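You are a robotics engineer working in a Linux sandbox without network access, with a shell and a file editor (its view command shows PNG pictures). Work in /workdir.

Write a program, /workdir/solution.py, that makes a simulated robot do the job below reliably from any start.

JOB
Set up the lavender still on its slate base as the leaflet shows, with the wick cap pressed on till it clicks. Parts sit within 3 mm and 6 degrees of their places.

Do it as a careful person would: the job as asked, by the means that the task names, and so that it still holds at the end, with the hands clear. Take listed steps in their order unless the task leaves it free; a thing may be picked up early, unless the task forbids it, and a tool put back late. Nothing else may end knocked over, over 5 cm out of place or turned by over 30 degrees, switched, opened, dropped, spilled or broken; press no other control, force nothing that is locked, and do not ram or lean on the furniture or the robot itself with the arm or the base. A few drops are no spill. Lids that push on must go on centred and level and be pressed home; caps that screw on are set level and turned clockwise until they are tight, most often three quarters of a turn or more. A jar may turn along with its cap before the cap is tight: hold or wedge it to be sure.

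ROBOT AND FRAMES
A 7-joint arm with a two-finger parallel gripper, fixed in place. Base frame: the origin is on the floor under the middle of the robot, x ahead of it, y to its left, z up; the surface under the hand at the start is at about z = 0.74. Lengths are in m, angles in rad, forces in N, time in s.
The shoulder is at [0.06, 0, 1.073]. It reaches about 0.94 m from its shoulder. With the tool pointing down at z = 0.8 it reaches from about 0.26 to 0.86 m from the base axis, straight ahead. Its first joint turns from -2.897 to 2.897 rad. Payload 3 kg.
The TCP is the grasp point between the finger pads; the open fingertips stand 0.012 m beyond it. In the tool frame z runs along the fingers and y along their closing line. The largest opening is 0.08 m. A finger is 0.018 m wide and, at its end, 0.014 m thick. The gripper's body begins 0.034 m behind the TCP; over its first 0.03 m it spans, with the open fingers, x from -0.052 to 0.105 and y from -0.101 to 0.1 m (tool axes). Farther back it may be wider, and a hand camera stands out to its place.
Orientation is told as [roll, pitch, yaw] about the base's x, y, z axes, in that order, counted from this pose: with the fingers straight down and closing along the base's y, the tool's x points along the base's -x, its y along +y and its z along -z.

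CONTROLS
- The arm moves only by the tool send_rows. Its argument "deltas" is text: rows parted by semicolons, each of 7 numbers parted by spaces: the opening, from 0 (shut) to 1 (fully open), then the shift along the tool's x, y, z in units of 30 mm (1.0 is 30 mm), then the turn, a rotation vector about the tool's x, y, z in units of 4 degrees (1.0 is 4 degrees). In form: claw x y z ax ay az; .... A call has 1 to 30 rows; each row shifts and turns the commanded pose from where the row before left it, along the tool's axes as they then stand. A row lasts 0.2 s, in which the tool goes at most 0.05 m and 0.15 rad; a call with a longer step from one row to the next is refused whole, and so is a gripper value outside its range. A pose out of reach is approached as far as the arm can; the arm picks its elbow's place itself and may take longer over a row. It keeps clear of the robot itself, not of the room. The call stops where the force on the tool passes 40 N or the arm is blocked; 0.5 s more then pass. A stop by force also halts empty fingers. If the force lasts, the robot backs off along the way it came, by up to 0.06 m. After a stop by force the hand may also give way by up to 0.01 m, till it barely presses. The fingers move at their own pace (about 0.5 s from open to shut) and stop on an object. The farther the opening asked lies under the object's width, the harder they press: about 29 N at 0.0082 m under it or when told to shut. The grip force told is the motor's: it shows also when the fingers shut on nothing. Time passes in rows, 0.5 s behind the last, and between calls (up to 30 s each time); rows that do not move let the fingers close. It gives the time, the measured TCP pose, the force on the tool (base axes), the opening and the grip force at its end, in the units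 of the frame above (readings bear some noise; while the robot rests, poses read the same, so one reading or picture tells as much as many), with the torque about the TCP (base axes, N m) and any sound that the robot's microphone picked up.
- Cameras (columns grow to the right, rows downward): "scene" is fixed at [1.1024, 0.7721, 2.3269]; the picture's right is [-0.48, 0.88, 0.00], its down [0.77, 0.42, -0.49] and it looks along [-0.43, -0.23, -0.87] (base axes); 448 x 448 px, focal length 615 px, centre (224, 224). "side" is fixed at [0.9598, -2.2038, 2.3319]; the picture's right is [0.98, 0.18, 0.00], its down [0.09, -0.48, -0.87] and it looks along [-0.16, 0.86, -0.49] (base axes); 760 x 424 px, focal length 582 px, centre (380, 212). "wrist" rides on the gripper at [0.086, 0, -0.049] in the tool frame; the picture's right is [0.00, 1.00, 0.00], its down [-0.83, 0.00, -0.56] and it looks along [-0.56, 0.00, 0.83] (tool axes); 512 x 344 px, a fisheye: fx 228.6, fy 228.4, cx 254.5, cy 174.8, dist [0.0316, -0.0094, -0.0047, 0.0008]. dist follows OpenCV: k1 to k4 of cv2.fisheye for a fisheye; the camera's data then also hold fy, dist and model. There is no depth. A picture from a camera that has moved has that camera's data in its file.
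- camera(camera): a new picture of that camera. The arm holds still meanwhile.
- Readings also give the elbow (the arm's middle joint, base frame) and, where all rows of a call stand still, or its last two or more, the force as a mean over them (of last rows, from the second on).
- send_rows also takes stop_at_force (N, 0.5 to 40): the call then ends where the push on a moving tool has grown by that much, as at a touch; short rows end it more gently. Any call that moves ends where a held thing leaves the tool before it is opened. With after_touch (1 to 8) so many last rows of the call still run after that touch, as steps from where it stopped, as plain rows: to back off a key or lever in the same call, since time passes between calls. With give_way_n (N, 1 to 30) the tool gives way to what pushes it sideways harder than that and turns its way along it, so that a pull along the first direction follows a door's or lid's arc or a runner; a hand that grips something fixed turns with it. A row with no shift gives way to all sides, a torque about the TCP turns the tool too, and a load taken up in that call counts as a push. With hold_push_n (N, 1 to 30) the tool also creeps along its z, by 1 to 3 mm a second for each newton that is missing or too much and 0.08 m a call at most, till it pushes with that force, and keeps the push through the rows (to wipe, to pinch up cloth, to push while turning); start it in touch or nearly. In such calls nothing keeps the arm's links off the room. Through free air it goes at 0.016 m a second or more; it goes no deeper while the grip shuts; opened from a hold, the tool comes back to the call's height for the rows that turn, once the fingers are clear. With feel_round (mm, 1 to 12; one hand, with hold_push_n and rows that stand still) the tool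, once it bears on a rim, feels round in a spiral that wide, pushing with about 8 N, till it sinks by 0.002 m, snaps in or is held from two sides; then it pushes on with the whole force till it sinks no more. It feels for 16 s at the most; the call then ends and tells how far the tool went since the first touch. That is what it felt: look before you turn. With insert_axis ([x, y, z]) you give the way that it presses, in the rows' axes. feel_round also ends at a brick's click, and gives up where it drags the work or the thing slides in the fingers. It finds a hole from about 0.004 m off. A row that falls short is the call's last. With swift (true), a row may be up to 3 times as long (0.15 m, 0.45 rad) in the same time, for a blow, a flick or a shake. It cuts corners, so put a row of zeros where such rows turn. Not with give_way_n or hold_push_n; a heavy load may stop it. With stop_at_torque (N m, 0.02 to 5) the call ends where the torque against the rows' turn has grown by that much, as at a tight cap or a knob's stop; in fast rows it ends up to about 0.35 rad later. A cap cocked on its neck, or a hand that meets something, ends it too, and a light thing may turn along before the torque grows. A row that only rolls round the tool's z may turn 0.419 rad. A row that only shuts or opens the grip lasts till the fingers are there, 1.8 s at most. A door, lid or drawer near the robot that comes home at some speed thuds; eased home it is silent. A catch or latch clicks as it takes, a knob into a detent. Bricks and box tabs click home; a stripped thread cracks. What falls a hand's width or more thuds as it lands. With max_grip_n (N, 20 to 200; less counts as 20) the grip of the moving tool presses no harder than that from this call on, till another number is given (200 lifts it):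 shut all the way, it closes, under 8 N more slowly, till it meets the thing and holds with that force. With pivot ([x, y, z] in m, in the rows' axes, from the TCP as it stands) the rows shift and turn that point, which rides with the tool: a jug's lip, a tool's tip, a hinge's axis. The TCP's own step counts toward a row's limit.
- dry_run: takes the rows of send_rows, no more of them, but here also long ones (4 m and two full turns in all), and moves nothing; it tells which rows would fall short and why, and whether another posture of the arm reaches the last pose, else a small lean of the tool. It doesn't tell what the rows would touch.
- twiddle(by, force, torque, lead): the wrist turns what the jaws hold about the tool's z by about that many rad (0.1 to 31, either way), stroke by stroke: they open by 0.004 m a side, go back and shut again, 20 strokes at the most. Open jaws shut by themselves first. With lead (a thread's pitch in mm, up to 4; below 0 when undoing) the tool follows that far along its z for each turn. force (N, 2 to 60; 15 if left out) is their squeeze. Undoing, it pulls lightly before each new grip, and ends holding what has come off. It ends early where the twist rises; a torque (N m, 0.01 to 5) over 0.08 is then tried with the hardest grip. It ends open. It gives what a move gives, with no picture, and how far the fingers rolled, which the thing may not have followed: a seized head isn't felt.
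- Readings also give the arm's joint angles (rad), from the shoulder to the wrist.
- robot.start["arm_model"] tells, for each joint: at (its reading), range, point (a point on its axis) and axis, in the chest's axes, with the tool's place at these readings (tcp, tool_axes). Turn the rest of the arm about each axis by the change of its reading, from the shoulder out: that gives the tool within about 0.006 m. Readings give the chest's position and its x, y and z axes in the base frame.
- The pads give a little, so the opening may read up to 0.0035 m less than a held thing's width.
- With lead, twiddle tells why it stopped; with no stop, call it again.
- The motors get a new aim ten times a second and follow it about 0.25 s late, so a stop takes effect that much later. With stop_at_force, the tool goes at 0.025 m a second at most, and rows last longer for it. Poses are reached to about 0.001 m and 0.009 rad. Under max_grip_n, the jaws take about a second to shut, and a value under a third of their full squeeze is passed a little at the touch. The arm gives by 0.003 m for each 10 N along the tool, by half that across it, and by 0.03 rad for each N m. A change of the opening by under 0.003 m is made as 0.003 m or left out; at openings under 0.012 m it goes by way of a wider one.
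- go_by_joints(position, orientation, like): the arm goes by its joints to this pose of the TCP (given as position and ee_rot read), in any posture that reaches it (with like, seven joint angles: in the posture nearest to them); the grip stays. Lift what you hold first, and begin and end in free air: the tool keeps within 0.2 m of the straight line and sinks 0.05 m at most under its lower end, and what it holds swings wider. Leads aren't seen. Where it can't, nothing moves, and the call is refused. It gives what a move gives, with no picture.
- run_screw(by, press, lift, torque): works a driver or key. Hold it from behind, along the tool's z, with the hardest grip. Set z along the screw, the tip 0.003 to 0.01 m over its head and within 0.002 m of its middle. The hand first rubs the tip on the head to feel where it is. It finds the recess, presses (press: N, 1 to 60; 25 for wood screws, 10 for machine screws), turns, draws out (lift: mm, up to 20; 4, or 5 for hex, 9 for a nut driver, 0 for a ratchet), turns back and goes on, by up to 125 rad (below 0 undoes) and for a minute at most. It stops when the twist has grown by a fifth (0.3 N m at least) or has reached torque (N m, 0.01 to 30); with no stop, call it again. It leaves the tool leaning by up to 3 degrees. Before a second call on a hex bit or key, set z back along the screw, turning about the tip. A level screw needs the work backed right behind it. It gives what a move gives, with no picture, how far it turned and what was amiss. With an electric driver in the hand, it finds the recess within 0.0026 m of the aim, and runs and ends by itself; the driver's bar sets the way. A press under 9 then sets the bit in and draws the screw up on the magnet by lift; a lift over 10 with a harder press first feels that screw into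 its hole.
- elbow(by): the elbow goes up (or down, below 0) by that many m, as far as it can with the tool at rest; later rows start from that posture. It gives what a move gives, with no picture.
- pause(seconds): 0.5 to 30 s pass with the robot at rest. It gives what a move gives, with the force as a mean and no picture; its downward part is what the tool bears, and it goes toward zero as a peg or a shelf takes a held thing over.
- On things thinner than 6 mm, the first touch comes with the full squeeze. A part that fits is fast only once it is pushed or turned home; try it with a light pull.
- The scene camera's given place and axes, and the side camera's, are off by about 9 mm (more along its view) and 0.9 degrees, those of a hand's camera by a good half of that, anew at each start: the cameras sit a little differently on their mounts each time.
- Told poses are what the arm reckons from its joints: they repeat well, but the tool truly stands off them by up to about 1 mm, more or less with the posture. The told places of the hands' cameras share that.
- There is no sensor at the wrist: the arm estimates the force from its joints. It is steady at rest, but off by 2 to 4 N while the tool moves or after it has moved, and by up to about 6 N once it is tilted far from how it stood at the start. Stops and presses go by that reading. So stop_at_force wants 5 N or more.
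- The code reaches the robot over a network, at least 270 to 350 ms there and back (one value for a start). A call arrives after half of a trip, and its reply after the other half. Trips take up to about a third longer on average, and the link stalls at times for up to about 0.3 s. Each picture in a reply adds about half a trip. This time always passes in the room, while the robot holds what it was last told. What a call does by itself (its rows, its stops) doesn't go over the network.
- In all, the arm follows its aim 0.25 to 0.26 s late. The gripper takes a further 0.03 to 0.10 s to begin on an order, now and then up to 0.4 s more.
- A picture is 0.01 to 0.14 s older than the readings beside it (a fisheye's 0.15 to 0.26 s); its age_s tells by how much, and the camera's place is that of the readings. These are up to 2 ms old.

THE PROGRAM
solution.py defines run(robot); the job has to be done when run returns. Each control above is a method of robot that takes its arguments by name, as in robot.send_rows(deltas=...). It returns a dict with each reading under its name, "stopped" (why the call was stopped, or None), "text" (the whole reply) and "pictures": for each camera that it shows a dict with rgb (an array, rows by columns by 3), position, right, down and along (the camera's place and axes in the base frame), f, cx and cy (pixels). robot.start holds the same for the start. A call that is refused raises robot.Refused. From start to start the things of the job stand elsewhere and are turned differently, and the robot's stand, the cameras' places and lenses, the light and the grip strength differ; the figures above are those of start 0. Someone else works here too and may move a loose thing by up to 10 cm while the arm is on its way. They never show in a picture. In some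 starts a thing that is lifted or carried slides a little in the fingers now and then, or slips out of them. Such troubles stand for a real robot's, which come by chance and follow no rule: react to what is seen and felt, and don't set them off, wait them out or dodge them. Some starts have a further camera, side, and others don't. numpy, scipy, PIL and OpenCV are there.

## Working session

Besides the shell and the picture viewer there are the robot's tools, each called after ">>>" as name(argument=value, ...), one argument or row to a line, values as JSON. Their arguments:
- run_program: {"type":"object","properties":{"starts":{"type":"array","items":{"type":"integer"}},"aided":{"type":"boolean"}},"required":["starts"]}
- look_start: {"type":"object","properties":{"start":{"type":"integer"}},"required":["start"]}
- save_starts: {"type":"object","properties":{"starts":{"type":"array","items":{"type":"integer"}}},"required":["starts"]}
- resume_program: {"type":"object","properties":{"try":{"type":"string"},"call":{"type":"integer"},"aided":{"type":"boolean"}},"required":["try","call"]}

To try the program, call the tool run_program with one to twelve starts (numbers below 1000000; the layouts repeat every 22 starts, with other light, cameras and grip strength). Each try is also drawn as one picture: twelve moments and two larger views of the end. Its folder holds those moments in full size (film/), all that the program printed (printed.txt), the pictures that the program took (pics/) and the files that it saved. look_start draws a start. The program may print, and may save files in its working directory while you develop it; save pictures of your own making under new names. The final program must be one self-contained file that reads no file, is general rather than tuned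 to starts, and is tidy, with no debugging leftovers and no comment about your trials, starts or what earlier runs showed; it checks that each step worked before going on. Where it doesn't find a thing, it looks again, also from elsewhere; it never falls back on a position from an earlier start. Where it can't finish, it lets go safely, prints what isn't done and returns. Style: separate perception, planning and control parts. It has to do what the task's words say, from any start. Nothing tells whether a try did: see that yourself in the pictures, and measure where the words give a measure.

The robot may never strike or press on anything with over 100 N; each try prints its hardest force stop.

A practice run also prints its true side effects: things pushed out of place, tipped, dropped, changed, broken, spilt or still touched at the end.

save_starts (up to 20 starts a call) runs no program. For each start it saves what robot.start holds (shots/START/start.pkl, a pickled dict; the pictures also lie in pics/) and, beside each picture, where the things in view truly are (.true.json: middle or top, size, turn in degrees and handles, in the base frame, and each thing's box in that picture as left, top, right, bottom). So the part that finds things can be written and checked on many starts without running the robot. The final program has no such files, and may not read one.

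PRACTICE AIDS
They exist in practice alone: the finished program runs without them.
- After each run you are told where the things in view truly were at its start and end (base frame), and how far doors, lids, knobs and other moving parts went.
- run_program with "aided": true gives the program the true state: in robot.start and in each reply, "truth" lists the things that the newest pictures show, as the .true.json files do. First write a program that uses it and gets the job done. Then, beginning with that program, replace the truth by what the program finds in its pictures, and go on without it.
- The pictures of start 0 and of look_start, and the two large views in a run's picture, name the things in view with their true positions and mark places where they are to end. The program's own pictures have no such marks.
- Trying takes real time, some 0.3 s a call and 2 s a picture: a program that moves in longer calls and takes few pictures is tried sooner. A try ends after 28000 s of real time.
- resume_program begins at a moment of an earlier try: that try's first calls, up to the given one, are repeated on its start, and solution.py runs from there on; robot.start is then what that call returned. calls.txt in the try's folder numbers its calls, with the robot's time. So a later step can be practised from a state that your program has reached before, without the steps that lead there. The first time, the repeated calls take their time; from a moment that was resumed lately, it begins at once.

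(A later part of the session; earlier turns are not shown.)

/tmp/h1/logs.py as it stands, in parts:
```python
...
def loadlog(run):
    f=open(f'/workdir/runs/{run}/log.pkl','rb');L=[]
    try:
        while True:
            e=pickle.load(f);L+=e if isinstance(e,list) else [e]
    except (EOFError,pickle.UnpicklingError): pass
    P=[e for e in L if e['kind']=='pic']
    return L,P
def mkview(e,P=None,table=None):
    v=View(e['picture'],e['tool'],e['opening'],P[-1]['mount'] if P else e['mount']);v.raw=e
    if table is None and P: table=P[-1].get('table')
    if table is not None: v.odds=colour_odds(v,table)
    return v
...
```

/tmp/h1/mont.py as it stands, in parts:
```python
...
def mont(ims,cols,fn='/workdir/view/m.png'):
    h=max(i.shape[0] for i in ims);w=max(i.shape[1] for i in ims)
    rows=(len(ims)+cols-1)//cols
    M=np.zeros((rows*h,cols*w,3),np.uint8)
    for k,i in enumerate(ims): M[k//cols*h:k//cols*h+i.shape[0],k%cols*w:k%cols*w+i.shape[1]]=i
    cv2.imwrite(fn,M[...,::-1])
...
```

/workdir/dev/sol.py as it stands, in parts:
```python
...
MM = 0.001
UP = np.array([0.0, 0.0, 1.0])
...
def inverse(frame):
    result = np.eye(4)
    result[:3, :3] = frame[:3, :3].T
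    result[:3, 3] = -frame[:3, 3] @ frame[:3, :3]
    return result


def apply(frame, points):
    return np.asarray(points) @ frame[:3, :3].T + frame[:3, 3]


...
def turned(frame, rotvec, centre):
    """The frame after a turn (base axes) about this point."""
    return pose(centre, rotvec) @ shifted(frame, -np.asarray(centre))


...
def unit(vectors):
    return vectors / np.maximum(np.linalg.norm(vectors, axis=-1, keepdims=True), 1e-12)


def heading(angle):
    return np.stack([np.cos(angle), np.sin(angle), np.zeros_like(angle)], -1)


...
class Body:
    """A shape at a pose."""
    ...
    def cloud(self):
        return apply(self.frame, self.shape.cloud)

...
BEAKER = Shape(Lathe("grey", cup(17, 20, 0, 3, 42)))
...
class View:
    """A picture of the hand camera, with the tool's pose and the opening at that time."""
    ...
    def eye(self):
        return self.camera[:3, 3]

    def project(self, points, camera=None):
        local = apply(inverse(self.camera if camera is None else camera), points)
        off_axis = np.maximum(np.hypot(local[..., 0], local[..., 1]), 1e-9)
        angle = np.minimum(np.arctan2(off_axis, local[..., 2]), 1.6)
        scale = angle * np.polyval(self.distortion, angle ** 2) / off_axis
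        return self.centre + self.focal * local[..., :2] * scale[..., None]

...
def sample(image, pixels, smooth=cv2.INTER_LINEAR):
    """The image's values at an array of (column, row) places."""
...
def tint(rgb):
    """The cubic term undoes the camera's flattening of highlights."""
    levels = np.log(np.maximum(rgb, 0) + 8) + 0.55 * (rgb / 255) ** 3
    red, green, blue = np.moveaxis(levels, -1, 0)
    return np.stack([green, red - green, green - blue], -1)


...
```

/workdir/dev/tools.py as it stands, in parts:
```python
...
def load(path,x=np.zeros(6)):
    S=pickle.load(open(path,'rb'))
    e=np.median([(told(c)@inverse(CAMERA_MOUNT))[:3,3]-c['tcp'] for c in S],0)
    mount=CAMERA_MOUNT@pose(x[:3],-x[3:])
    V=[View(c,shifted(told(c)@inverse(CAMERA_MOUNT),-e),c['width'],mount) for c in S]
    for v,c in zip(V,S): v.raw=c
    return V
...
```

```bash
cd /workdir/dev; cat score.py; cat s6.py; cat tools.py | head -80; grep -l "stray.*BEAKER" ../runs/*/log.txt
```

```text
"""true end misfits, from the newest truth for each place"""
from logs import *
def score(run):
    L,P=loadlog(run); steps=leaflet_steps()
    T=[p['truth'] for p in P if p.get('truth')]
    out={}
    for s in steps:
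        for age,t in enumerate(reversed(T)):
            sl=[x for x in t if x['name']=='slate base']
            if not sl: continue
            F=upright((*sl[0]['centre'][:2],0.74),np.radians(sl[0]['yaw']))
            want=apply(F@s.place,s.shape.middle)
            c=[x for x in t if x['name']==TN[s.name] and (np.linalg.norm(np.array(x['centre'])[:2]-want[:2])<0.03 or s.shape not in (LEG,RING))]
            if not c: continue
            x=c[0]
            if s.shape is RING: 
                want=want+apply(spin(np.radians(x['yaw'])),(0,0.0038,0))
            d=(np.array(x['centre'])-want)*1000
            yaw=np.degrees(wrapped(np.radians(x['yaw']-sl[0]['yaw']),s.shape.period)) if s.shape.period else 0
            out[s.name]=(np.linalg.norm(d[:2]),d[2],x.get('tilt',0),yaw,age);break
    return out
if __name__=='__main__':
    for run in sorted(glob.glob(f'/workdir/runs/{sys.argv[1]}*'),key=lambda r:int(r.split('start')[1])):
        run=run.split('/')[-1];o=score(run)
        print(run,len(o),'max xy %.1f'%max(v[0] for v in o.values()),' '.join(f"{k}:xy{v[0]:.1f},z{v[1]:.1f},t{v[2]},y{v[3]:.0f}"+(f",old{v[4]}" if v[4]>4 else '') for k,v in o.items() if v[0]>2.0 or abs(v[1])>1.6 or v[2]>2 or abs(v[3])>3.5))
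from logs import *
L,P=loadlog(sys.argv[1]);names=sys.argv[4:]
for n in range(int(sys.argv[2]),min(int(sys.argv[3]),len(P))):
    p=P[n];print(n,p['tag'],p.get('step'),' | '.join(f"{x['name'].split()[-1]} {x['centre']} y{x['yaw']:.0f} t{x.get('tilt')}" for x in p['truth'] or [] if any(k in x['name'] for k in names)))
import sys,pickle,time;sys.path.insert(0,'/workdir/dev')
import sol
from sol import *
from mont import mont,lab
np.set_printoptions(precision=2,suppress=True,linewidth=170)
def told(c):
    T=np.eye(4);T[:3,:3]=Rotation.from_matrix(np.array([c['right'],c['down'],c['along']]).T).as_matrix();T[:3,3]=c['position'];return T
def load(path,x=np.zeros(6)):
    S=pickle.load(open(path,'rb'))
    e=np.median([(told(c)@inverse(CAMERA_MOUNT))[:3,3]-c['tcp'] for c in S],0)
    mount=CAMERA_MOUNT@pose(x[:3],-x[3:])
    V=[View(c,shifted(told(c)@inverse(CAMERA_MOUNT),-e),c['width'],mount) for c in S]
    for v,c in zip(V,S): v.raw=c
    return V
def overlay(v,bodies,others=(),size=490,pad=1.25,flip=False,gamma=0.75,box=None):
    px=np.concatenate([v.project(b.cloud()) for b in bodies])
    c=(px.min(0)+px.max(0))/2;h=min((px.max(0)-px.min(0)).max()/2*pad+3,260)
    if box is not None: c,h=np.array(box[:2]),box[2]
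    k=size/(2*h)
    M=np.array([[k,0,size/2-k*c[0]],[0,k,size/2-k*c[1]]])
    im=cv2.warpAffine(np.clip(v.rgb,0,255),M,(size,size),flags=cv2.INTER_CUBIC)
    im=(255*(np.clip(im,0,255)/255)**gamma).astype(np.uint8)
    for b in bodies:
        o=Outline(v,b,[*others,*[q for q in bodies if q is not b]])
        for p,ou in zip(o.pixels@M[:,:2].T+M[:,2],o.outer):
            cv2.circle(im,tuple(np.rint(p*8).astype(int)),8,(0,255,0) if ou else (0,200,255),-1,cv2.LINE_AA,3)
    return im[::-1,::-1].copy() if flip else im
def fitprofile(shape,obs,iters=5,view_sd=0.5,corner_sd=1.0,reach=(4,3,2,2,1.5),verbose=True):
    """obs: list of (frame, [views], leeway6, others). Fits the corners of all lathes."""
    L=[s for s in shape.solids if isinstance(s,Lathe)];other=[s for s in shape.solids if not isinstance(s,Lathe)]
    C0=[l.corners.copy() for l in L];C=[c.copy() for c in C0];off=np.cumsum([0]+[len(c) for c in C]);nc=off[-1]
    obs=[list(o) for o in obs];shifts={}
    for it in range(iters):
        sh=Shape(*[Lathe(l.colour,c/MM,at=l.origin[:2]/MM) for l,c in zip(L,C)],*other,period=shape.period)
        rows=[];nv=sum(len(o[1]) for o in obs);N=2*nc+6*len(obs)+3*nv;iv=0
        for io,(fr,vs,lee,oth) in enumerate(obs):
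            for v in vs:
                sft=shifts.setdefault(iv,np.zeros(3));b=Body(sh,shifted(fr,sft));o=Outline(v,b,oth)
                if len(o.points):
                    m,cl=o.measure(b.frame,reach[min(it,len(reach)-1)]);R=np.einsum('pi,pik->pk',o.normals,pixel_rates(o,b))
                    J=np.zeros((len(m),N));best=np.full(len(m),0.0004)
                    for il,(l,c) in enumerate(zip(L,C)):
                        q=o.points-l.origin;rz=np.c_[np.hypot(q[:,0],q[:,1]),q[:,2]];er=unit(q*[1,1,0])@b.frame[:3,:3].T
                        Jr=(R[:,:3]*er).sum(1);Jz=R[:,:3]@b.frame[:3,2]
                        for k in range(len(c)):
                            k2=(k+1)%len(c);d=c[k2]-c[k];t=np.clip((rz-c[k])@d/(d@d+1e-12),0,1);dist=np.linalg.norm(rz-c[k]-t[:,None]*d,axis=1)
                            s=dist<best;best[s]=dist[s];J[s,:2*nc]=0
                            for kk,w in((k,1-t),(k2,t)):
                                J[s,2*(off[il]+kk)]+=(w*Jr)[s]*corner_sd*MM;J[s,2*(off[il]+kk)+1]+=(w*Jz)[s]*corner_sd*MM
                    J[:,2*nc+6*io:2*nc+6*io+6]=R*lee;J[:,2*nc+6*len(obs)+3*iv:][:,:3]=R[:,:3]*view_sd*MM
                    rows.append((J,m,cl*o.weights))
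                iv+=1
        J,m,w0=map(np.concatenate,zip(*rows));x=np.zeros(N);prior=np.zeros(N)
        prior[:2*nc]=(np.concatenate(C)-np.concatenate(C0)).ravel()/MM/corner_sd;prior[-3*nv:]=np.concatenate([shifts[i] for i in range(nv)])/MM/view_sd
        for _ in range(8):
            w=w0/(1+((m-J@x)/(0.35*reach[min(it,len(reach)-1)]))**2)**2/2
            H=(J.T*w)@J+np.eye(N);x=np.linalg.solve(H,(J.T*w)@m-prior)
        for il in range(len(C)):
            d=x[2*off[il]:2*off[il+1]].reshape(-1,2)*corner_sd*MM;d[C[il][:,0]==0]=0;C[il]=C[il]+d
        for io,o in enumerate(obs): o[0]=nudged(Body(sh,o[0]),x[2*nc+6*io:][:6]*o[2])
        for i in range(nv): shifts[i]=shifts[i]+x[2*nc+6*len(obs)+3*i:][:3]*view_sd*MM
    sd=np.sqrt(np.diag(np.linalg.inv(H)))[:2*nc].reshape(-1,2)*corner_sd
    if verbose:
        for il,c in enumerate(C): print('  ',L[il].colour,' '.join(f'({r/MM:.1f}{"?" if s[0]>0.6*corner_sd else ""},{z/MM:.1f}{"?" if s[1]>0.6*corner_sd else ""})' for (r,z),s in zip(c,sd[off[il]:])))
    return Shape(*[Lathe(l.colour,c/MM,at=l.origin[:2]/MM) for l,c in zip(L,C)],*other,period=shape.period),obs,shifts
def fitparams(make,p0,sd,obs,reaches=(6,4,3,2,2,1.5,1.5),verbose=True):
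    """make(p)->Shape. obs: list of (frame, views, leeway, others)."""
    p0=np.array(p0,float);sd=np.ones(len(p0))*sd;p=p0.copy();obs=[list(o) for o in obs];n=len(p)
    for reach in reaches:
        sh=make(p);sp=[make(p+0.4*np.minimum(sd[k],1)*np.eye(n)[k]) for k in range(n)];rows=[];N=n+6*len(obs)
        for io,(fr,vs,lee,oth) in enumerate(obs):
            b=Body(sh,fr)
            for v in vs:
                o=Outline(v,b,oth)
                if not len(o.points): continue
                m,cl=o.measure(fr,reach);J=np.zeros((len(m),N));J[:,n+6*io:n+6*io+6]=np.einsum('pi,pik->pk',o.normals,pixel_rates(o,b))*lee
                eye=apply(inverse(fr),v.eye)
                def disp(s):
                    P,A=s.edges(eye);d,i=cKDTree(np.c_[P,0.002*A]).query(np.c_[o.points,0.002*o.across])
                    return ((v.project(apply(fr,P[i]))-o.pixels)*o.normals).sum(1)
../runs/014_start15/log.txt
../runs/014_start2/log.txt
../runs/014_start6/log.txt
../runs/014_start8/log.txt
../runs/016_start2/log.txt
../runs/016_start6/log.txt
../runs/016_start8/log.txt
../runs/017_start14/log.txt
../runs/017_start2/log.txt
../runs/017_start6/log.txt
../runs/017_start8/log.txt
../runs/017_start9/log.txt
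../runs/019_start22/log.txt
../runs/023_start38/log.txt
```

```bash
cd /workdir/dev; cat > s26.py <<'EOF'
from logs import *
for run in '014_start15 014_start2 014_start6 014_start8 016_start2 016_start6 016_start8 017_start14 017_start2 017_start6 017_start8 017_start9 019_start22 023_start38'.split():
    L,P=loadlog(run); n=0
    for e in L:
        if e['kind']=='pic': n+=1
        if e['kind']=='stray' and e['shape']=='BEAKER' and e['body'] is not None:
            t=[x for x in P[n-1]['truth'] or [] if 'beaker' in x['name']]
            b=Body(BEAKER,e['body'])
            print(run,n,'q%.2f'%e['quality'],np.round(b.middle,3),'axis',b.frame[:3,2],'az %.0f'%np.degrees(np.arctan2(b.frame[1,2],b.frame[0,2])),[(x['centre'],x['yaw'],x.get('tilt')) for x in t])
print(t)
EOF
python s26.py
```

```text
014_start15 62 q0.38 [0.4  0.51 0.77] axis [ 0.73  0.68 -0.03] az 43 [([0.486, 0.525, 0.779], 124.0, 0)]
014_start15 66 q0.14 [0.02 0.49 0.76] axis [0.29 0.96 0.  ] az 73 [([0.486, 0.525, 0.779], 124.0, 0)]
014_start15 76 q0.26 [0.6  0.64 0.78] axis [0. 0. 1.] az 0 [([0.486, 0.525, 0.779], 124.0, 0)]
014_start15 80 q0.29 [0.49 0.52 0.78] axis [0. 0. 1.] az 0 [([0.486, 0.525, 0.779], 124.0, 0)]
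014_start15 84 q0.30 [0.49 0.52 0.78] axis [0. 0. 1.] az 0 [([0.486, 0.525, 0.779], 124.0, 0)]
014_start15 88 q0.29 [0.49 0.52 0.78] axis [0. 0. 1.] az 0 [([0.486, 0.525, 0.779], 124.0, 0)]
014_start15 98 q0.37 [0.41 0.49 0.77] axis [-0.89  0.45  0.02] az 153 [([0.486, 0.525, 0.779], 124.0, 0)]
014_start15 102 q0.33 [0.53 0.69 0.78] axis [-0.62  0.78  0.  ] az 129 [([0.486, 0.525, 0.779], 124.0, 0)]
014_start15 106 q0.30 [0.49 0.52 0.78] axis [0. 0. 1.] az 0 [([0.486, 0.525, 0.779], 124.0, 0)]
014_start15 110 q0.29 [0.76 0.49 0.76] axis [ 0.  0. -1.] az 0 [([0.486, 0.525, 0.779], 124.0, 0)]
014_start15 114 q0.27 [0.49 0.52 0.78] axis [0. 0. 1.] az 0 [([0.486, 0.525, 0.779], 124.0, 0)]
014_start15 118 q0.25 [0.6  0.59 0.78] axis [ 0.  0. -1.] az 0 [([0.486, 0.525, 0.779], 124.0, 0)]
014_start15 122 q0.29 [0.49 0.52 0.78] axis [0. 0. 1.] az 0 [([0.486, 0.525, 0.779], 124.0, 0)]
014_start15 132 q0.31 [0.41 0.49 0.78] axis [-0.94  0.34  0.  ] az 160 [([0.486, 0.525, 0.779], 124.0, 0)]
014_start15 136 q0.32 [0.52 0.68 0.78] axis [ 1.   -0.07  0.  ] az -4 [([0.486, 0.525, 0.779], 124.0, 0)]
014_start15 140 q0.30 [0.49 0.52 0.78] axis [0. 0. 1.] az 0 [([0.486, 0.525, 0.779], 124.0, 0)]
014_start15 144 q0.26 [0.49 0.52 0.78] axis [0. 0. 1.] az 0 [([0.486, 0.525, 0.779], 124.0, 0)]
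014_start15 148 q0.29 [0.49 0.52 0.78] axis [0. 0. 1.] az 0 [([0.486, 0.525, 0.779], 124.0, 0)]
014_start15 152 q0.29 [0.49 0.52 0.78] axis [0. 0. 1.] az 0 [([0.486, 0.525, 0.779], 124.0, 0)]
014_start15 162 q0.26 [0.6  0.64 0.78] axis [0.41 0.91 0.  ] az 66 [([0.486, 0.525, 0.779], 124.0, 0)]
014_start15 166 q0.29 [0.49 0.52 0.78] axis [0. 0. 1.] az 0 [([0.486, 0.525, 0.779], 124.0, 0)]
014_start15 170 q0.29 [0.74 0.47 0.76] axis [0. 0. 1.] az 0 [([0.486, 0.525, 0.779], 124.0, 0)]
014_start15 174 q0.26 [0.59 0.6  0.78] axis [0.51 0.86 0.  ] az 59 [([0.486, 0.525, 0.779], 124.0, 0)]
014_start15 178 q0.27 [0.49 0.52 0.78] axis [0. 0. 1.] az 0 [([0.486, 0.525, 0.779], 124.0, 0)]
014_start15 188 q0.35 [0.41 0.5  0.78] axis [-0.87  0.49  0.  ] az 151 [([0.486, 0.525, 0.779], 124.0, 0)]
014_start15 192 q0.35 [0.53 0.68 0.78] axis [-0.76  0.65  0.  ] az 139 [([0.486, 0.525, 0.779], 124.0, 0)]
014_start15 196 q0.28 [0.49 0.52 0.78] axis [0. 0. 1.] az 0 [([0.486, 0.525, 0.779], 124.0, 0)]
014_start15 200 q0.24 [0.49 0.52 0.78] axis [0. 0. 1.] az 0 [([0.486, 0.525, 0.779], 124.0, 0)]
014_start15 204 q0.30 [0.49 0.52 0.78] axis [0. 0. 1.] az 0 [([0.486, 0.525, 0.779], 124.0, 0)]
014_start15 214 q0.34 [0.41 0.49 0.78] axis [ 0.92 -0.38  0.  ] az -23 [([0.486, 0.525, 0.779], 124.0, 0)]
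014_start15 218 q0.30 [0.49 0.52 0.78] axis [0. 0. 1.] az 0 [([0.486, 0.525, 0.779], 124.0, 0)]
014_start15 222 q0.28 [0.49 0.53 0.78] axis [0. 0. 1.] az 0 [([0.486, 0.525, 0.779], 124.0, 0)]
014_start15 226 q0.28 [0.49 0.53 0.78] axis [0. 0. 1.] az 0 [([0.486, 0.525, 0.779], 124.0, 0)]
014_start15 230 q0.29 [0.53 0.68 0.78] axis [ 0.73 -0.69  0.  ] az -43 [([0.486, 0.525, 0.779], 124.0, 0)]
014_start15 234 q0.34 [0.74 0.47 0.77] axis [-0.82 -0.58 -0.03] az -145 [([0.486, 0.525, 0.779], 124.0, 0)]
014_start15 238 q0.28 [0.59 0.6  0.78] axis [0.58 0.82 0.  ] az 55 [([0.486, 0.525, 0.779], 124.0, 0)]
014_start15 248 q0.26 [0.6  0.64 0.78] axis [0. 0. 1.] az 0 [([0.486, 0.525, 0.779], 124.0, 0)]
014_start15 252 q0.29 [0.49 0.52 0.78] axis [0. 0. 1.] az 0 [([0.486, 0.525, 0.779], 124.0, 0)]
014_start15 256 q0.25 [0.49 0.52 0.78] axis [0. 0. 1.] az 0 [([0.486, 0.525, 0.779], 124.0, 0)]
014_start15 260 q0.22 [0.6  0.59 0.78] axis [ 0.  0. -1.] az 0 [([0.486, 0.525, 0.779], 124.0, 0)]
014_start15 264 q0.30 [0.49 0.53 0.78] axis [0. 0. 1.] az 0 [([0.486, 0.525, 0.779], 124.0, 0)]
014_start15 274 q0.37 [0.59 0.64 0.78] axis [-0.22  0.98  0.  ] az 103 [([0.486, 0.525, 0.779], 124.0, 0)]
014_start15 278 q0.32 [0.53 0.68 0.78] axis [ 0.82 -0.57  0.  ] az -35 [([0.486, 0.525, 0.779], 124.0, 0)]
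014_start15 282 q0.37 [0.74 0.47 0.76] axis [0.21 0.98 0.  ] az 78 [([0.486, 0.525, 0.779], 124.0, 0)]
014_start15 286 q0.29 [0.49 0.52 0.78] axis [0. 0. 1.] az 0 [([0.486, 0.525, 0.779], 124.0, 0)]
014_start15 290 q0.27 [0.42 0.51 0.78] axis [ 0.88 -0.48  0.  ] az -29 [([0.486, 0.525, 0.779], 124.0, 0)]
014_start15 294 q0.29 [0.53 0.68 0.78] axis [ 0.63 -0.78  0.  ] az -51 [([0.486, 0.525, 0.779], 124.0, 0)]
014_start15 298 q0.36 [0.74 0.47 0.76] axis [-0.21 -0.98  0.  ] az -102 [([0.486, 0.525, 0.779], 124.0, 0)]
014_start15 302 q0.31 [0.59 0.6  0.78] axis [0.52 0.86 0.  ] az 59 [([0.486, 0.525, 0.779], 124.0, 0)]
014_start15 312 q0.30 [0.48 0.46 0.78] axis [-0.51 -0.86  0.  ] az -120 [([0.486, 0.525, 0.779], 124.0, 0)]
014_start15 316 q0.29 [0.49 0.52 0.78] axis [0. 0. 1.] az 0 [([0.486, 0.525, 0.779], 124.0, 0)]
014_start15 320 q0.30 [0.49 0.52 0.78] axis [0. 0. 1.] az 0 [([0.486, 0.525, 0.779], 124.0, 0)]
014_start15 324 q0.15 [0.48 0.53 0.78] axis [0. 0. 1.] az 0 [([0.486, 0.525, 0.779], 124.0, 0)]
014_start15 328 q0.32 [0.58 0.57 0.78] axis [0.45 0.89 0.  ] az 63 [([0.486, 0.525, 0.779], 124.0, 0)]
014_start15 332 q0.28 [0.79 0.52 0.76] axis [-0.06 -1.    0.  ] az -94 [([0.486, 0.525, 0.779], 124.0, 0)]
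014_start15 336 q0.30 [0.59 0.6  0.78] axis [0.57 0.82 0.  ] az 56 [([0.486, 0.525, 0.779], 124.0, 0)]
014_start15 340 q0.30 [0.49 0.52 0.78] axis [0. 0. 1.] az 0 [([0.486, 0.525, 0.779], 124.0, 0)]
014_start15 350 q0.27 [0.6  0.64 0.78] axis [ 0.  0. -1.] az 0 [([0.486, 0.525, 0.779], 124.0, 0)]
014_start15 354 q0.28 [0.49 0.52 0.78] axis [0. 0. 1.] az 0 [([0.486, 0.525, 0.779], 124.0, 0)]
014_start15 358 q0.31 [0.49 0.52 0.78] axis [0. 0. 1.] az 0 [([0.486, 0.525, 0.779], 124.0, 0)]
014_start15 362 q0.33 [0.49 0.52 0.78] axis [0. 0. 1.] az 0 [([0.486, 0.525, 0.779], 124.0, 0)]
014_start15 366 q0.30 [0.49 0.52 0.78] axis [0. 0. 1.] az 0 [([0.486, 0.525, 0.779], 124.0, 0)]
014_start15 376 q0.36 [0.41 0.5  0.78] axis [-0.87  0.5   0.  ] az 150 [([0.486, 0.525, 0.779], 124.0, 0)]
014_start15 380 q0.35 [0.49 0.52 0.78] axis [0. 0. 1.] az 0 [([0.486, 0.525, 0.779], 124.0, 0)]
014_start15 384 q0.32 [0.75 0.48 0.76] axis [ 0.  0. -1.] az 0 [([0.486, 0.525, 0.779], 124.0, 0)]
014_start15 388 q0.27 [0.59 0.6  0.78] axis [-0.44 -0.9   0.  ] az -116 [([0.486, 0.525, 0.779], 124.0, 0)]
014_start2 26 q0.76 [0.52 0.33 0.76] axis [ 0.  0. -1.] az 0 [([0.522, 0.328, 0.761], -19.0, 0)]
014_start2 33 q0.78 [0.63 0.2  0.76] axis [-0.75  0.66 -0.  ] az 139 [([0.632, 0.195, 0.76], 49.0, 90)]
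014_start2 40 q0.78 [0.63 0.2  0.76] axis [ 0.  0. -1.] az 68 [([0.626, 0.196, 0.761], 128.0, 180)]
014_start2 47 q0.80 [0.62 0.2  0.76] axis [-0.79  0.62  0.  ] az 142 [([0.624, 0.195, 0.76], -129.0, 90)]
014_start2 54 q0.79 [0.63 0.19 0.76] axis [0. 0. 1.] az 0 [([0.629, 0.19, 0.761], -88.0, 0)]
014_start6 26 q0.78 [0.29 0.5  0.76] axis [0. 0. 1.] az 0 [([0.292, 0.496, 0.761], 157.0, 0)]
014_start8 32 q0.75 [0.29 0.4  0.76] axis [0. 0. 1.] az 0 [([0.295, 0.401, 0.761], 134.0, 0)]
016_start2 26 q0.74 [0.52 0.33 0.76] axis [0. 0. 1.] az 0 [([0.522, 0.331, 0.761], -18.0, 0)]
016_start6 26 q0.88 [0.31 0.53 0.76] axis [0.55 0.83 0.  ] az 56 [([0.313, 0.531, 0.76], 146.0, 90)]
016_start6 33 q0.74 [0.29 0.44 0.76] axis [0. 0. 1.] az 0 [([0.291, 0.44, 0.761], -82.0, 0)]
016_start8 32 q0.67 [0.41 0.23 0.76] axis [-0.99 -0.12 -0.  ] az -173 [([0.409, 0.228, 0.76], 96.0, 90)]
016_start8 36 q0.82 [0.41 0.23 0.76] axis [-1.   -0.09  0.  ] az -175 [([0.409, 0.228, 0.76], 96.0, 90)]
016_start8 56 q0.85 [0.06 0.68 0.76] axis [-0.5  -0.86 -0.  ] az -120 [([0.063, 0.68, 0.76], 150.0, 90)]
016_start8 62 q0.83 [0.   0.63 0.76] axis [-0.84 -0.54  0.  ] az -148 [([0.002, 0.631, 0.76], 123.0, 90)]
016_start8 66 q0.83 [0.   0.63 0.76] axis [-0.84 -0.54  0.  ] az -148 [([0.002, 0.631, 0.76], 123.0, 90)]
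016_start8 73 q0.88 [0.2  0.4  0.76] axis [-0.77 -0.64 -0.  ] az -140 [([0.201, 0.401, 0.76], 130.0, 90)]
016_start8 77 q0.84 [0.2  0.4  0.76] axis [-0.77 -0.64 -0.  ] az -140 [([0.201, 0.401, 0.76], 130.0, 90)]
016_start8 81 q0.88 [0.2  0.4  0.76] axis [-0.77 -0.64  0.  ] az -140 [([0.201, 0.401, 0.76], 130.0, 90)]
016_start8 85 q0.86 [0.2  0.4  0.76] axis [-0.77 -0.64 -0.  ] az -140 [([0.201, 0.401, 0.76], 130.0, 90)]
016_start8 89 q0.89 [0.2  0.4  0.76] axis [-0.77 -0.64 -0.  ] az -140 [([0.201, 0.401, 0.76], 130.0, 90)]
016_start8 93 q0.87 [0.2  0.4  0.76] axis [0.77 0.64 0.  ] az 40 [([0.201, 0.401, 0.76], 130.0, 90)]
017_start14 65 q0.78 [0.31 0.45 0.76] axis [0. 0. 1.] az 0 [([0.311, 0.453, 0.761], -33.0, 0)]
017_start2 26 q0.74 [0.52 0.33 0.76] axis [0. 0. 1.] az 0 [([0.523, 0.324, 0.761], -19.0, 0)]
017_start6 26 q0.51 [0.43 0.47 0.78] axis [ 0. -0.  1.] az -67 [([0.434, 0.472, 0.779], 142.0, 0)]
017_start6 30 q0.58 [0.43 0.47 0.78] axis [0. 0. 1.] az 0 [([0.434, 0.472, 0.779], 142.0, 0)]
017_start8 26 q0.68 [0.36 0.49 0.78] axis [0. 0. 1.] az 0 [([0.364, 0.487, 0.779], 134.0, 0)]
017_start9 26 q0.84 [0.27 0.55 0.76] axis [ 0.68  0.73 -0.  ] az 47 [([0.272, 0.551, 0.76], 137.0, 90)]
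017_start9 30 q0.82 [0.27 0.55 0.76] axis [-0.68 -0.73  0.  ] az -133 [([0.272, 0.551, 0.76], 137.0, 90)]
017_start9 35 q0.87 [0.26 0.61 0.76] axis [-0.68 -0.73  0.  ] az -133 [([0.265, 0.613, 0.76], -43.0, 90)]
017_start9 42 q0.79 [0.26 0.54 0.76] axis [0. 0. 1.] az 0 [([0.259, 0.538, 0.761], -75.0, 0)]
019_start22 29 q0.76 [0.22 0.39 0.76] axis [0. 0. 1.] az 0 [([0.216, 0.387, 0.761], -58.0, 0)]
019_start22 125 q0.64 [0.5  0.39 0.78] axis [0. 0. 1.] az 0 [([0.496, 0.393, 0.779], -86.0, 0)]
023_start38 26 q0.82 [0.71 0.25 0.76] axis [-0.47  0.88 -0.  ] az 118 [([0.712, 0.25, 0.76], -152.0, 90)]
[{'name': 'small beaker', 'centre': [0.712, 0.25, 0.76], 'size': [0.04, 0.04, 0.042], 'yaw': -152.0, 'tilt': 90, 'foot_top_z': [0.739, 0.781]}]
```

```bash
cd /workdir/dev; cat > s27.py <<'EOF'
from logs import *
cases=[('014_start2',26),('014_start2',33),('014_start2',40),('014_start2',47),('016_start6',26),('016_start8',32),('016_start8',56),('016_start8',62),('016_start8',73),('017_start9',26),('017_start9',30),('017_start9',35),('023_start38',26),('017_start6',30),('019_start22',125),('017_start8',26)]
D=[];ims=[]
circle = heading(np.linspace(0, 2 * np.pi, 16, endpoint=False))
last=None
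for run,N in cases:
    if run!=last: L,P=loadlog(run);last=run
    n=0
    for e in L:
        if e['kind']=='pic': n+=1
        if e['kind']=='stray' and e['shape']=='BEAKER' and n==N: break
    b=Body(BEAKER,e['body']);V=[mkview(x,P) for x in P[N-4:N]]
    fl=Body(BEAKER,b.frame@turned(np.eye(4),(0,np.pi,0),BEAKER.middle))
    for v in V:
        v.raw=None
    D.append((run,N,b.frame,[(x['picture'],x['tool'],x['opening'],P[-1]['mount']) for x in P[N-4:N]]))
    for k,v in enumerate(V):
        for w,name in ((b,'M'),(fl,'F')):
            marks = apply(w.frame, (np.array([18.5, 13])[:, None, None] * circle + 42 * UP) * MM)
            c=unit(v.eye-apply(w.frame,42*MM*UP))@w.frame[:3,2]
            if c>0.12:
                rim, inside = tint(sample(v.rgb, v.project(marks)))[..., 0].mean(1)
                px=v.project(w.cloud());cc=(px.min(0)+px.max(0))/2;h=(px.max(0)-px.min(0)).max()/2*1.3;kk=130/(2*h)
                im=cv2.warpAffine(np.clip(v.rgb,0,255),np.array([[kk,0,65-kk*cc[0]],[0,kk,65-kk*cc[1]]]),(130,130),flags=cv2.INTER_CUBIC).clip(0,255).astype(np.uint8)
                cv2.putText(im,f'{len(D)}{name} c{c:.2f} {rim-inside:.2f}',(2,11),0,0.4,(255,255,0),1)
                ims.append(im)
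pickle.dump(D,open('/tmp/beakers.pkl','wb'))
mont(ims,10)
EOF
python s27.py
```

```text
(no output)
```

View /workdir/view/m.png

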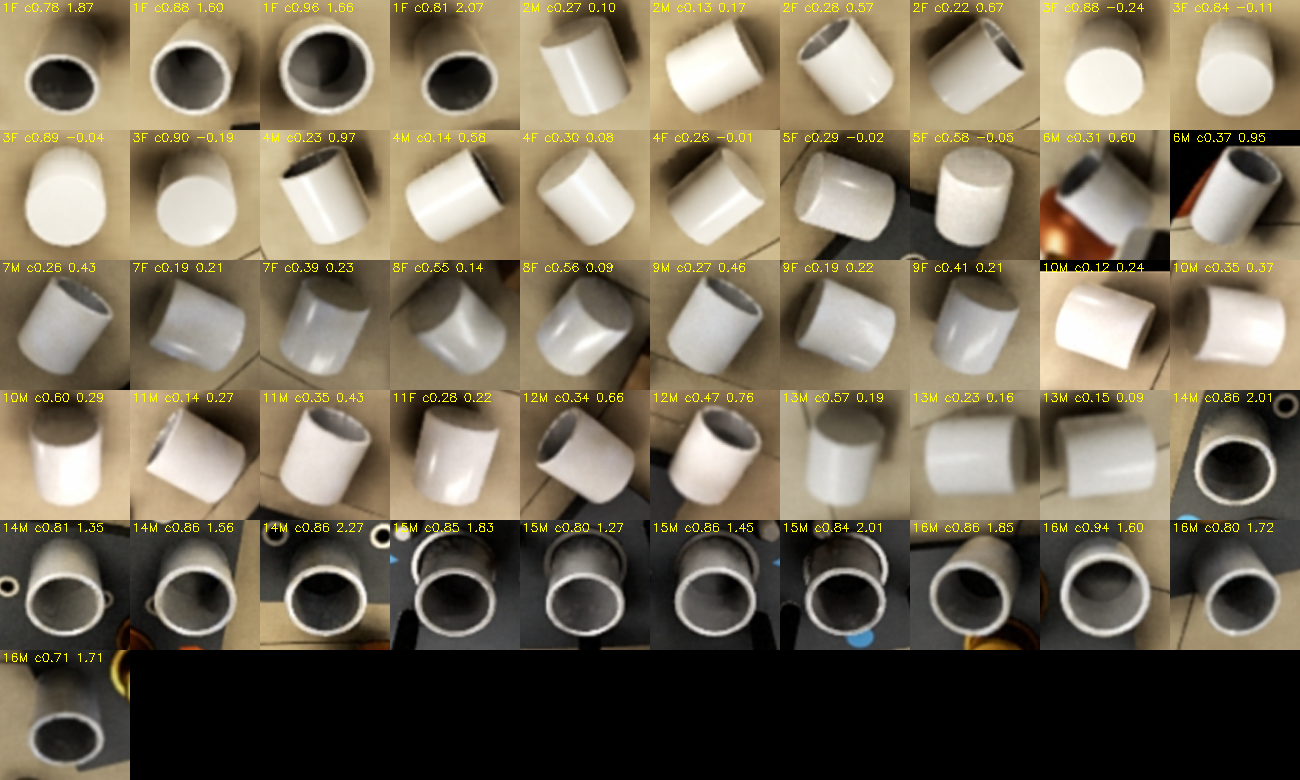

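```bash
cd /workdir/dev; cat > s28.py <<'EOF'
from logs import *
D=pickle.load(open('/tmp/beakers.pkl','rb'))
right={1:'F',2:'F',3:'M',4:'M',5:'M',6:'M',7:'M',8:'M',9:'M',10:'F',11:'M',12:'M',13:'F',14:'M',15:'M',16:'M'}
circle = heading(np.linspace(0, 2 * np.pi, 24, endpoint=False))
rows=[]
for i,(run,N,fr,ps) in enumerate(D,1):
    b=Body(BEAKER,fr);V=[View(*p) for p in ps]
    fl=Body(BEAKER,b.frame@turned(np.eye(4),(0,np.pi,0),BEAKER.middle))
    for v in V:
        for w,name in ((b,'M'),(fl,'F')):
            eye=apply(inverse(w.frame),v.eye)-42*MM*UP;c=unit(eye)[2]
            if c>0.1:
                out=[]
                marks = apply(w.frame, (np.array([18.5, 13])[:, None, None] * circle + 42 * UP) * MM)
                rim, inside = tint(sample(v.rgb, v.project(marks)))[..., 0]
                far=circle@unit(eye*[1,1,0])
                out+= [np.mean(rim-inside),np.mean((rim-inside)[far<0]),np.median(rim-inside),np.mean((rim-inside)[far<0.5]),np.mean((rim-inside)[abs(far)<0.6])]
                rows.append((name==right[i],c,i,*out))
for r in sorted(rows): print(r[0],'c%.2f'%r[1],r[2],np.array(r[3:]))
EOF
python s28.py
```

```text
False c0.10 5 [ 0.03 -0.1  -0.05 -0.08 -0.06]
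False c0.12 10 [0.24 0.06 0.24 0.15 0.29]
False c0.13 2 [ 0.19 -0.01  0.2   0.06  0.19]
False c0.15 13 [ 0.08 -0.03  0.1   0.03  0.09]
False c0.19 9 [0.22 0.   0.27 0.09 0.25]
False c0.19 7 [0.21 0.03 0.19 0.1  0.22]
False c0.23 13 [ 0.16 -0.03  0.25  0.05  0.2 ]
False c0.26 4 [-0.02 -0.06 -0.01 -0.09 -0.17]
False c0.27 2 [ 0.1  -0.03  0.11  0.    0.04]
False c0.28 11 [ 0.21 -0.06  0.18  0.05  0.19]
False c0.29 5 [-0.01 -0.14 -0.08 -0.11 -0.09]
False c0.30 4 [ 0.09 -0.08 -0.04 -0.05 -0.01]
False c0.35 10 [0.37 0.05 0.31 0.15 0.35]
False c0.39 7 [ 0.23 -0.02  0.21  0.08  0.26]
False c0.41 9 [ 0.21 -0.06  0.12  0.02  0.17]
False c0.55 8 [ 0.14 -0.11  0.09 -0.05  0.08]
False c0.56 8 [ 0.09 -0.2  -0.   -0.11  0.06]
False c0.57 13 [ 0.19 -0.03  0.18  0.03  0.15]
False c0.58 5 [-0.05 -0.25 -0.14 -0.21 -0.15]
False c0.60 10 [ 0.29 -0.01  0.26  0.08  0.29]
False c0.84 3 [-0.11 -0.08 -0.07 -0.1  -0.11]
False c0.88 3 [-0.25 -0.05 -0.09 -0.11 -0.2 ]
False c0.89 3 [-0.04 -0.05 -0.03 -0.06 -0.08]
False c0.90 3 [-0.19 -0.01 -0.04 -0.06 -0.12]
True c0.14 4 [0.58 0.42 0.58 0.55 0.76]
True c0.14 11 [0.25 0.11 0.15 0.22 0.33]
True c0.22 2 [0.66 0.53 0.42 0.69 0.89]
True c0.23 4 [0.96 0.69 0.66 0.89 1.28]
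True c0.26 7 [0.44 0.22 0.55 0.33 0.52]
True c0.27 9 [0.46 0.19 0.55 0.33 0.58]
True c0.28 2 [0.56 0.31 0.57 0.43 0.7 ]
True c0.31 6 [0.59 0.42 0.45 0.49 0.62]
True c0.34 12 [0.67 0.34 0.46 0.49 0.61]
True c0.35 11 [0.43 0.12 0.51 0.29 0.54]
True c0.37 6 [0.95 0.69 0.74 0.8  0.99]
True c0.47 12 [0.78 0.32 0.72 0.45 0.74]
True c0.71 16 [1.72 1.49 1.7  1.58 1.72]
True c0.78 1 [1.87 1.48 1.75 1.6  1.77]
True c0.80 16 [1.7  1.22 1.37 1.25 1.33]
True c0.80 15 [1.26 1.14 1.16 1.14 1.09]
True c0.81 14 [1.35 1.13 1.28 1.14 1.11]
True c0.81 1 [2.05 1.55 1.82 1.66 1.88]
True c0.84 15 [2.02 1.53 1.88 1.61 1.78]
True c0.85 15 [1.83 1.42 1.66 1.52 1.75]
True c0.86 16 [1.87 1.42 1.59 1.46 1.6 ]
True c0.86 15 [1.47 1.09 1.2  1.18 1.39]
True c0.86 14 [2.27 1.67 1.85 1.79 2.  ]
True c0.86 14 [2.03 1.56 1.77 1.63 1.78]
True c0.86 14 [1.55 1.2  1.34 1.25 1.27]
True c0.88 1 [1.61 1.33 1.39 1.37 1.37]
True c0.94 16 [1.61 1.02 1.18 1.13 1.31]
True c0.96 1 [1.65 1.36 1.51 1.43 1.58]
```

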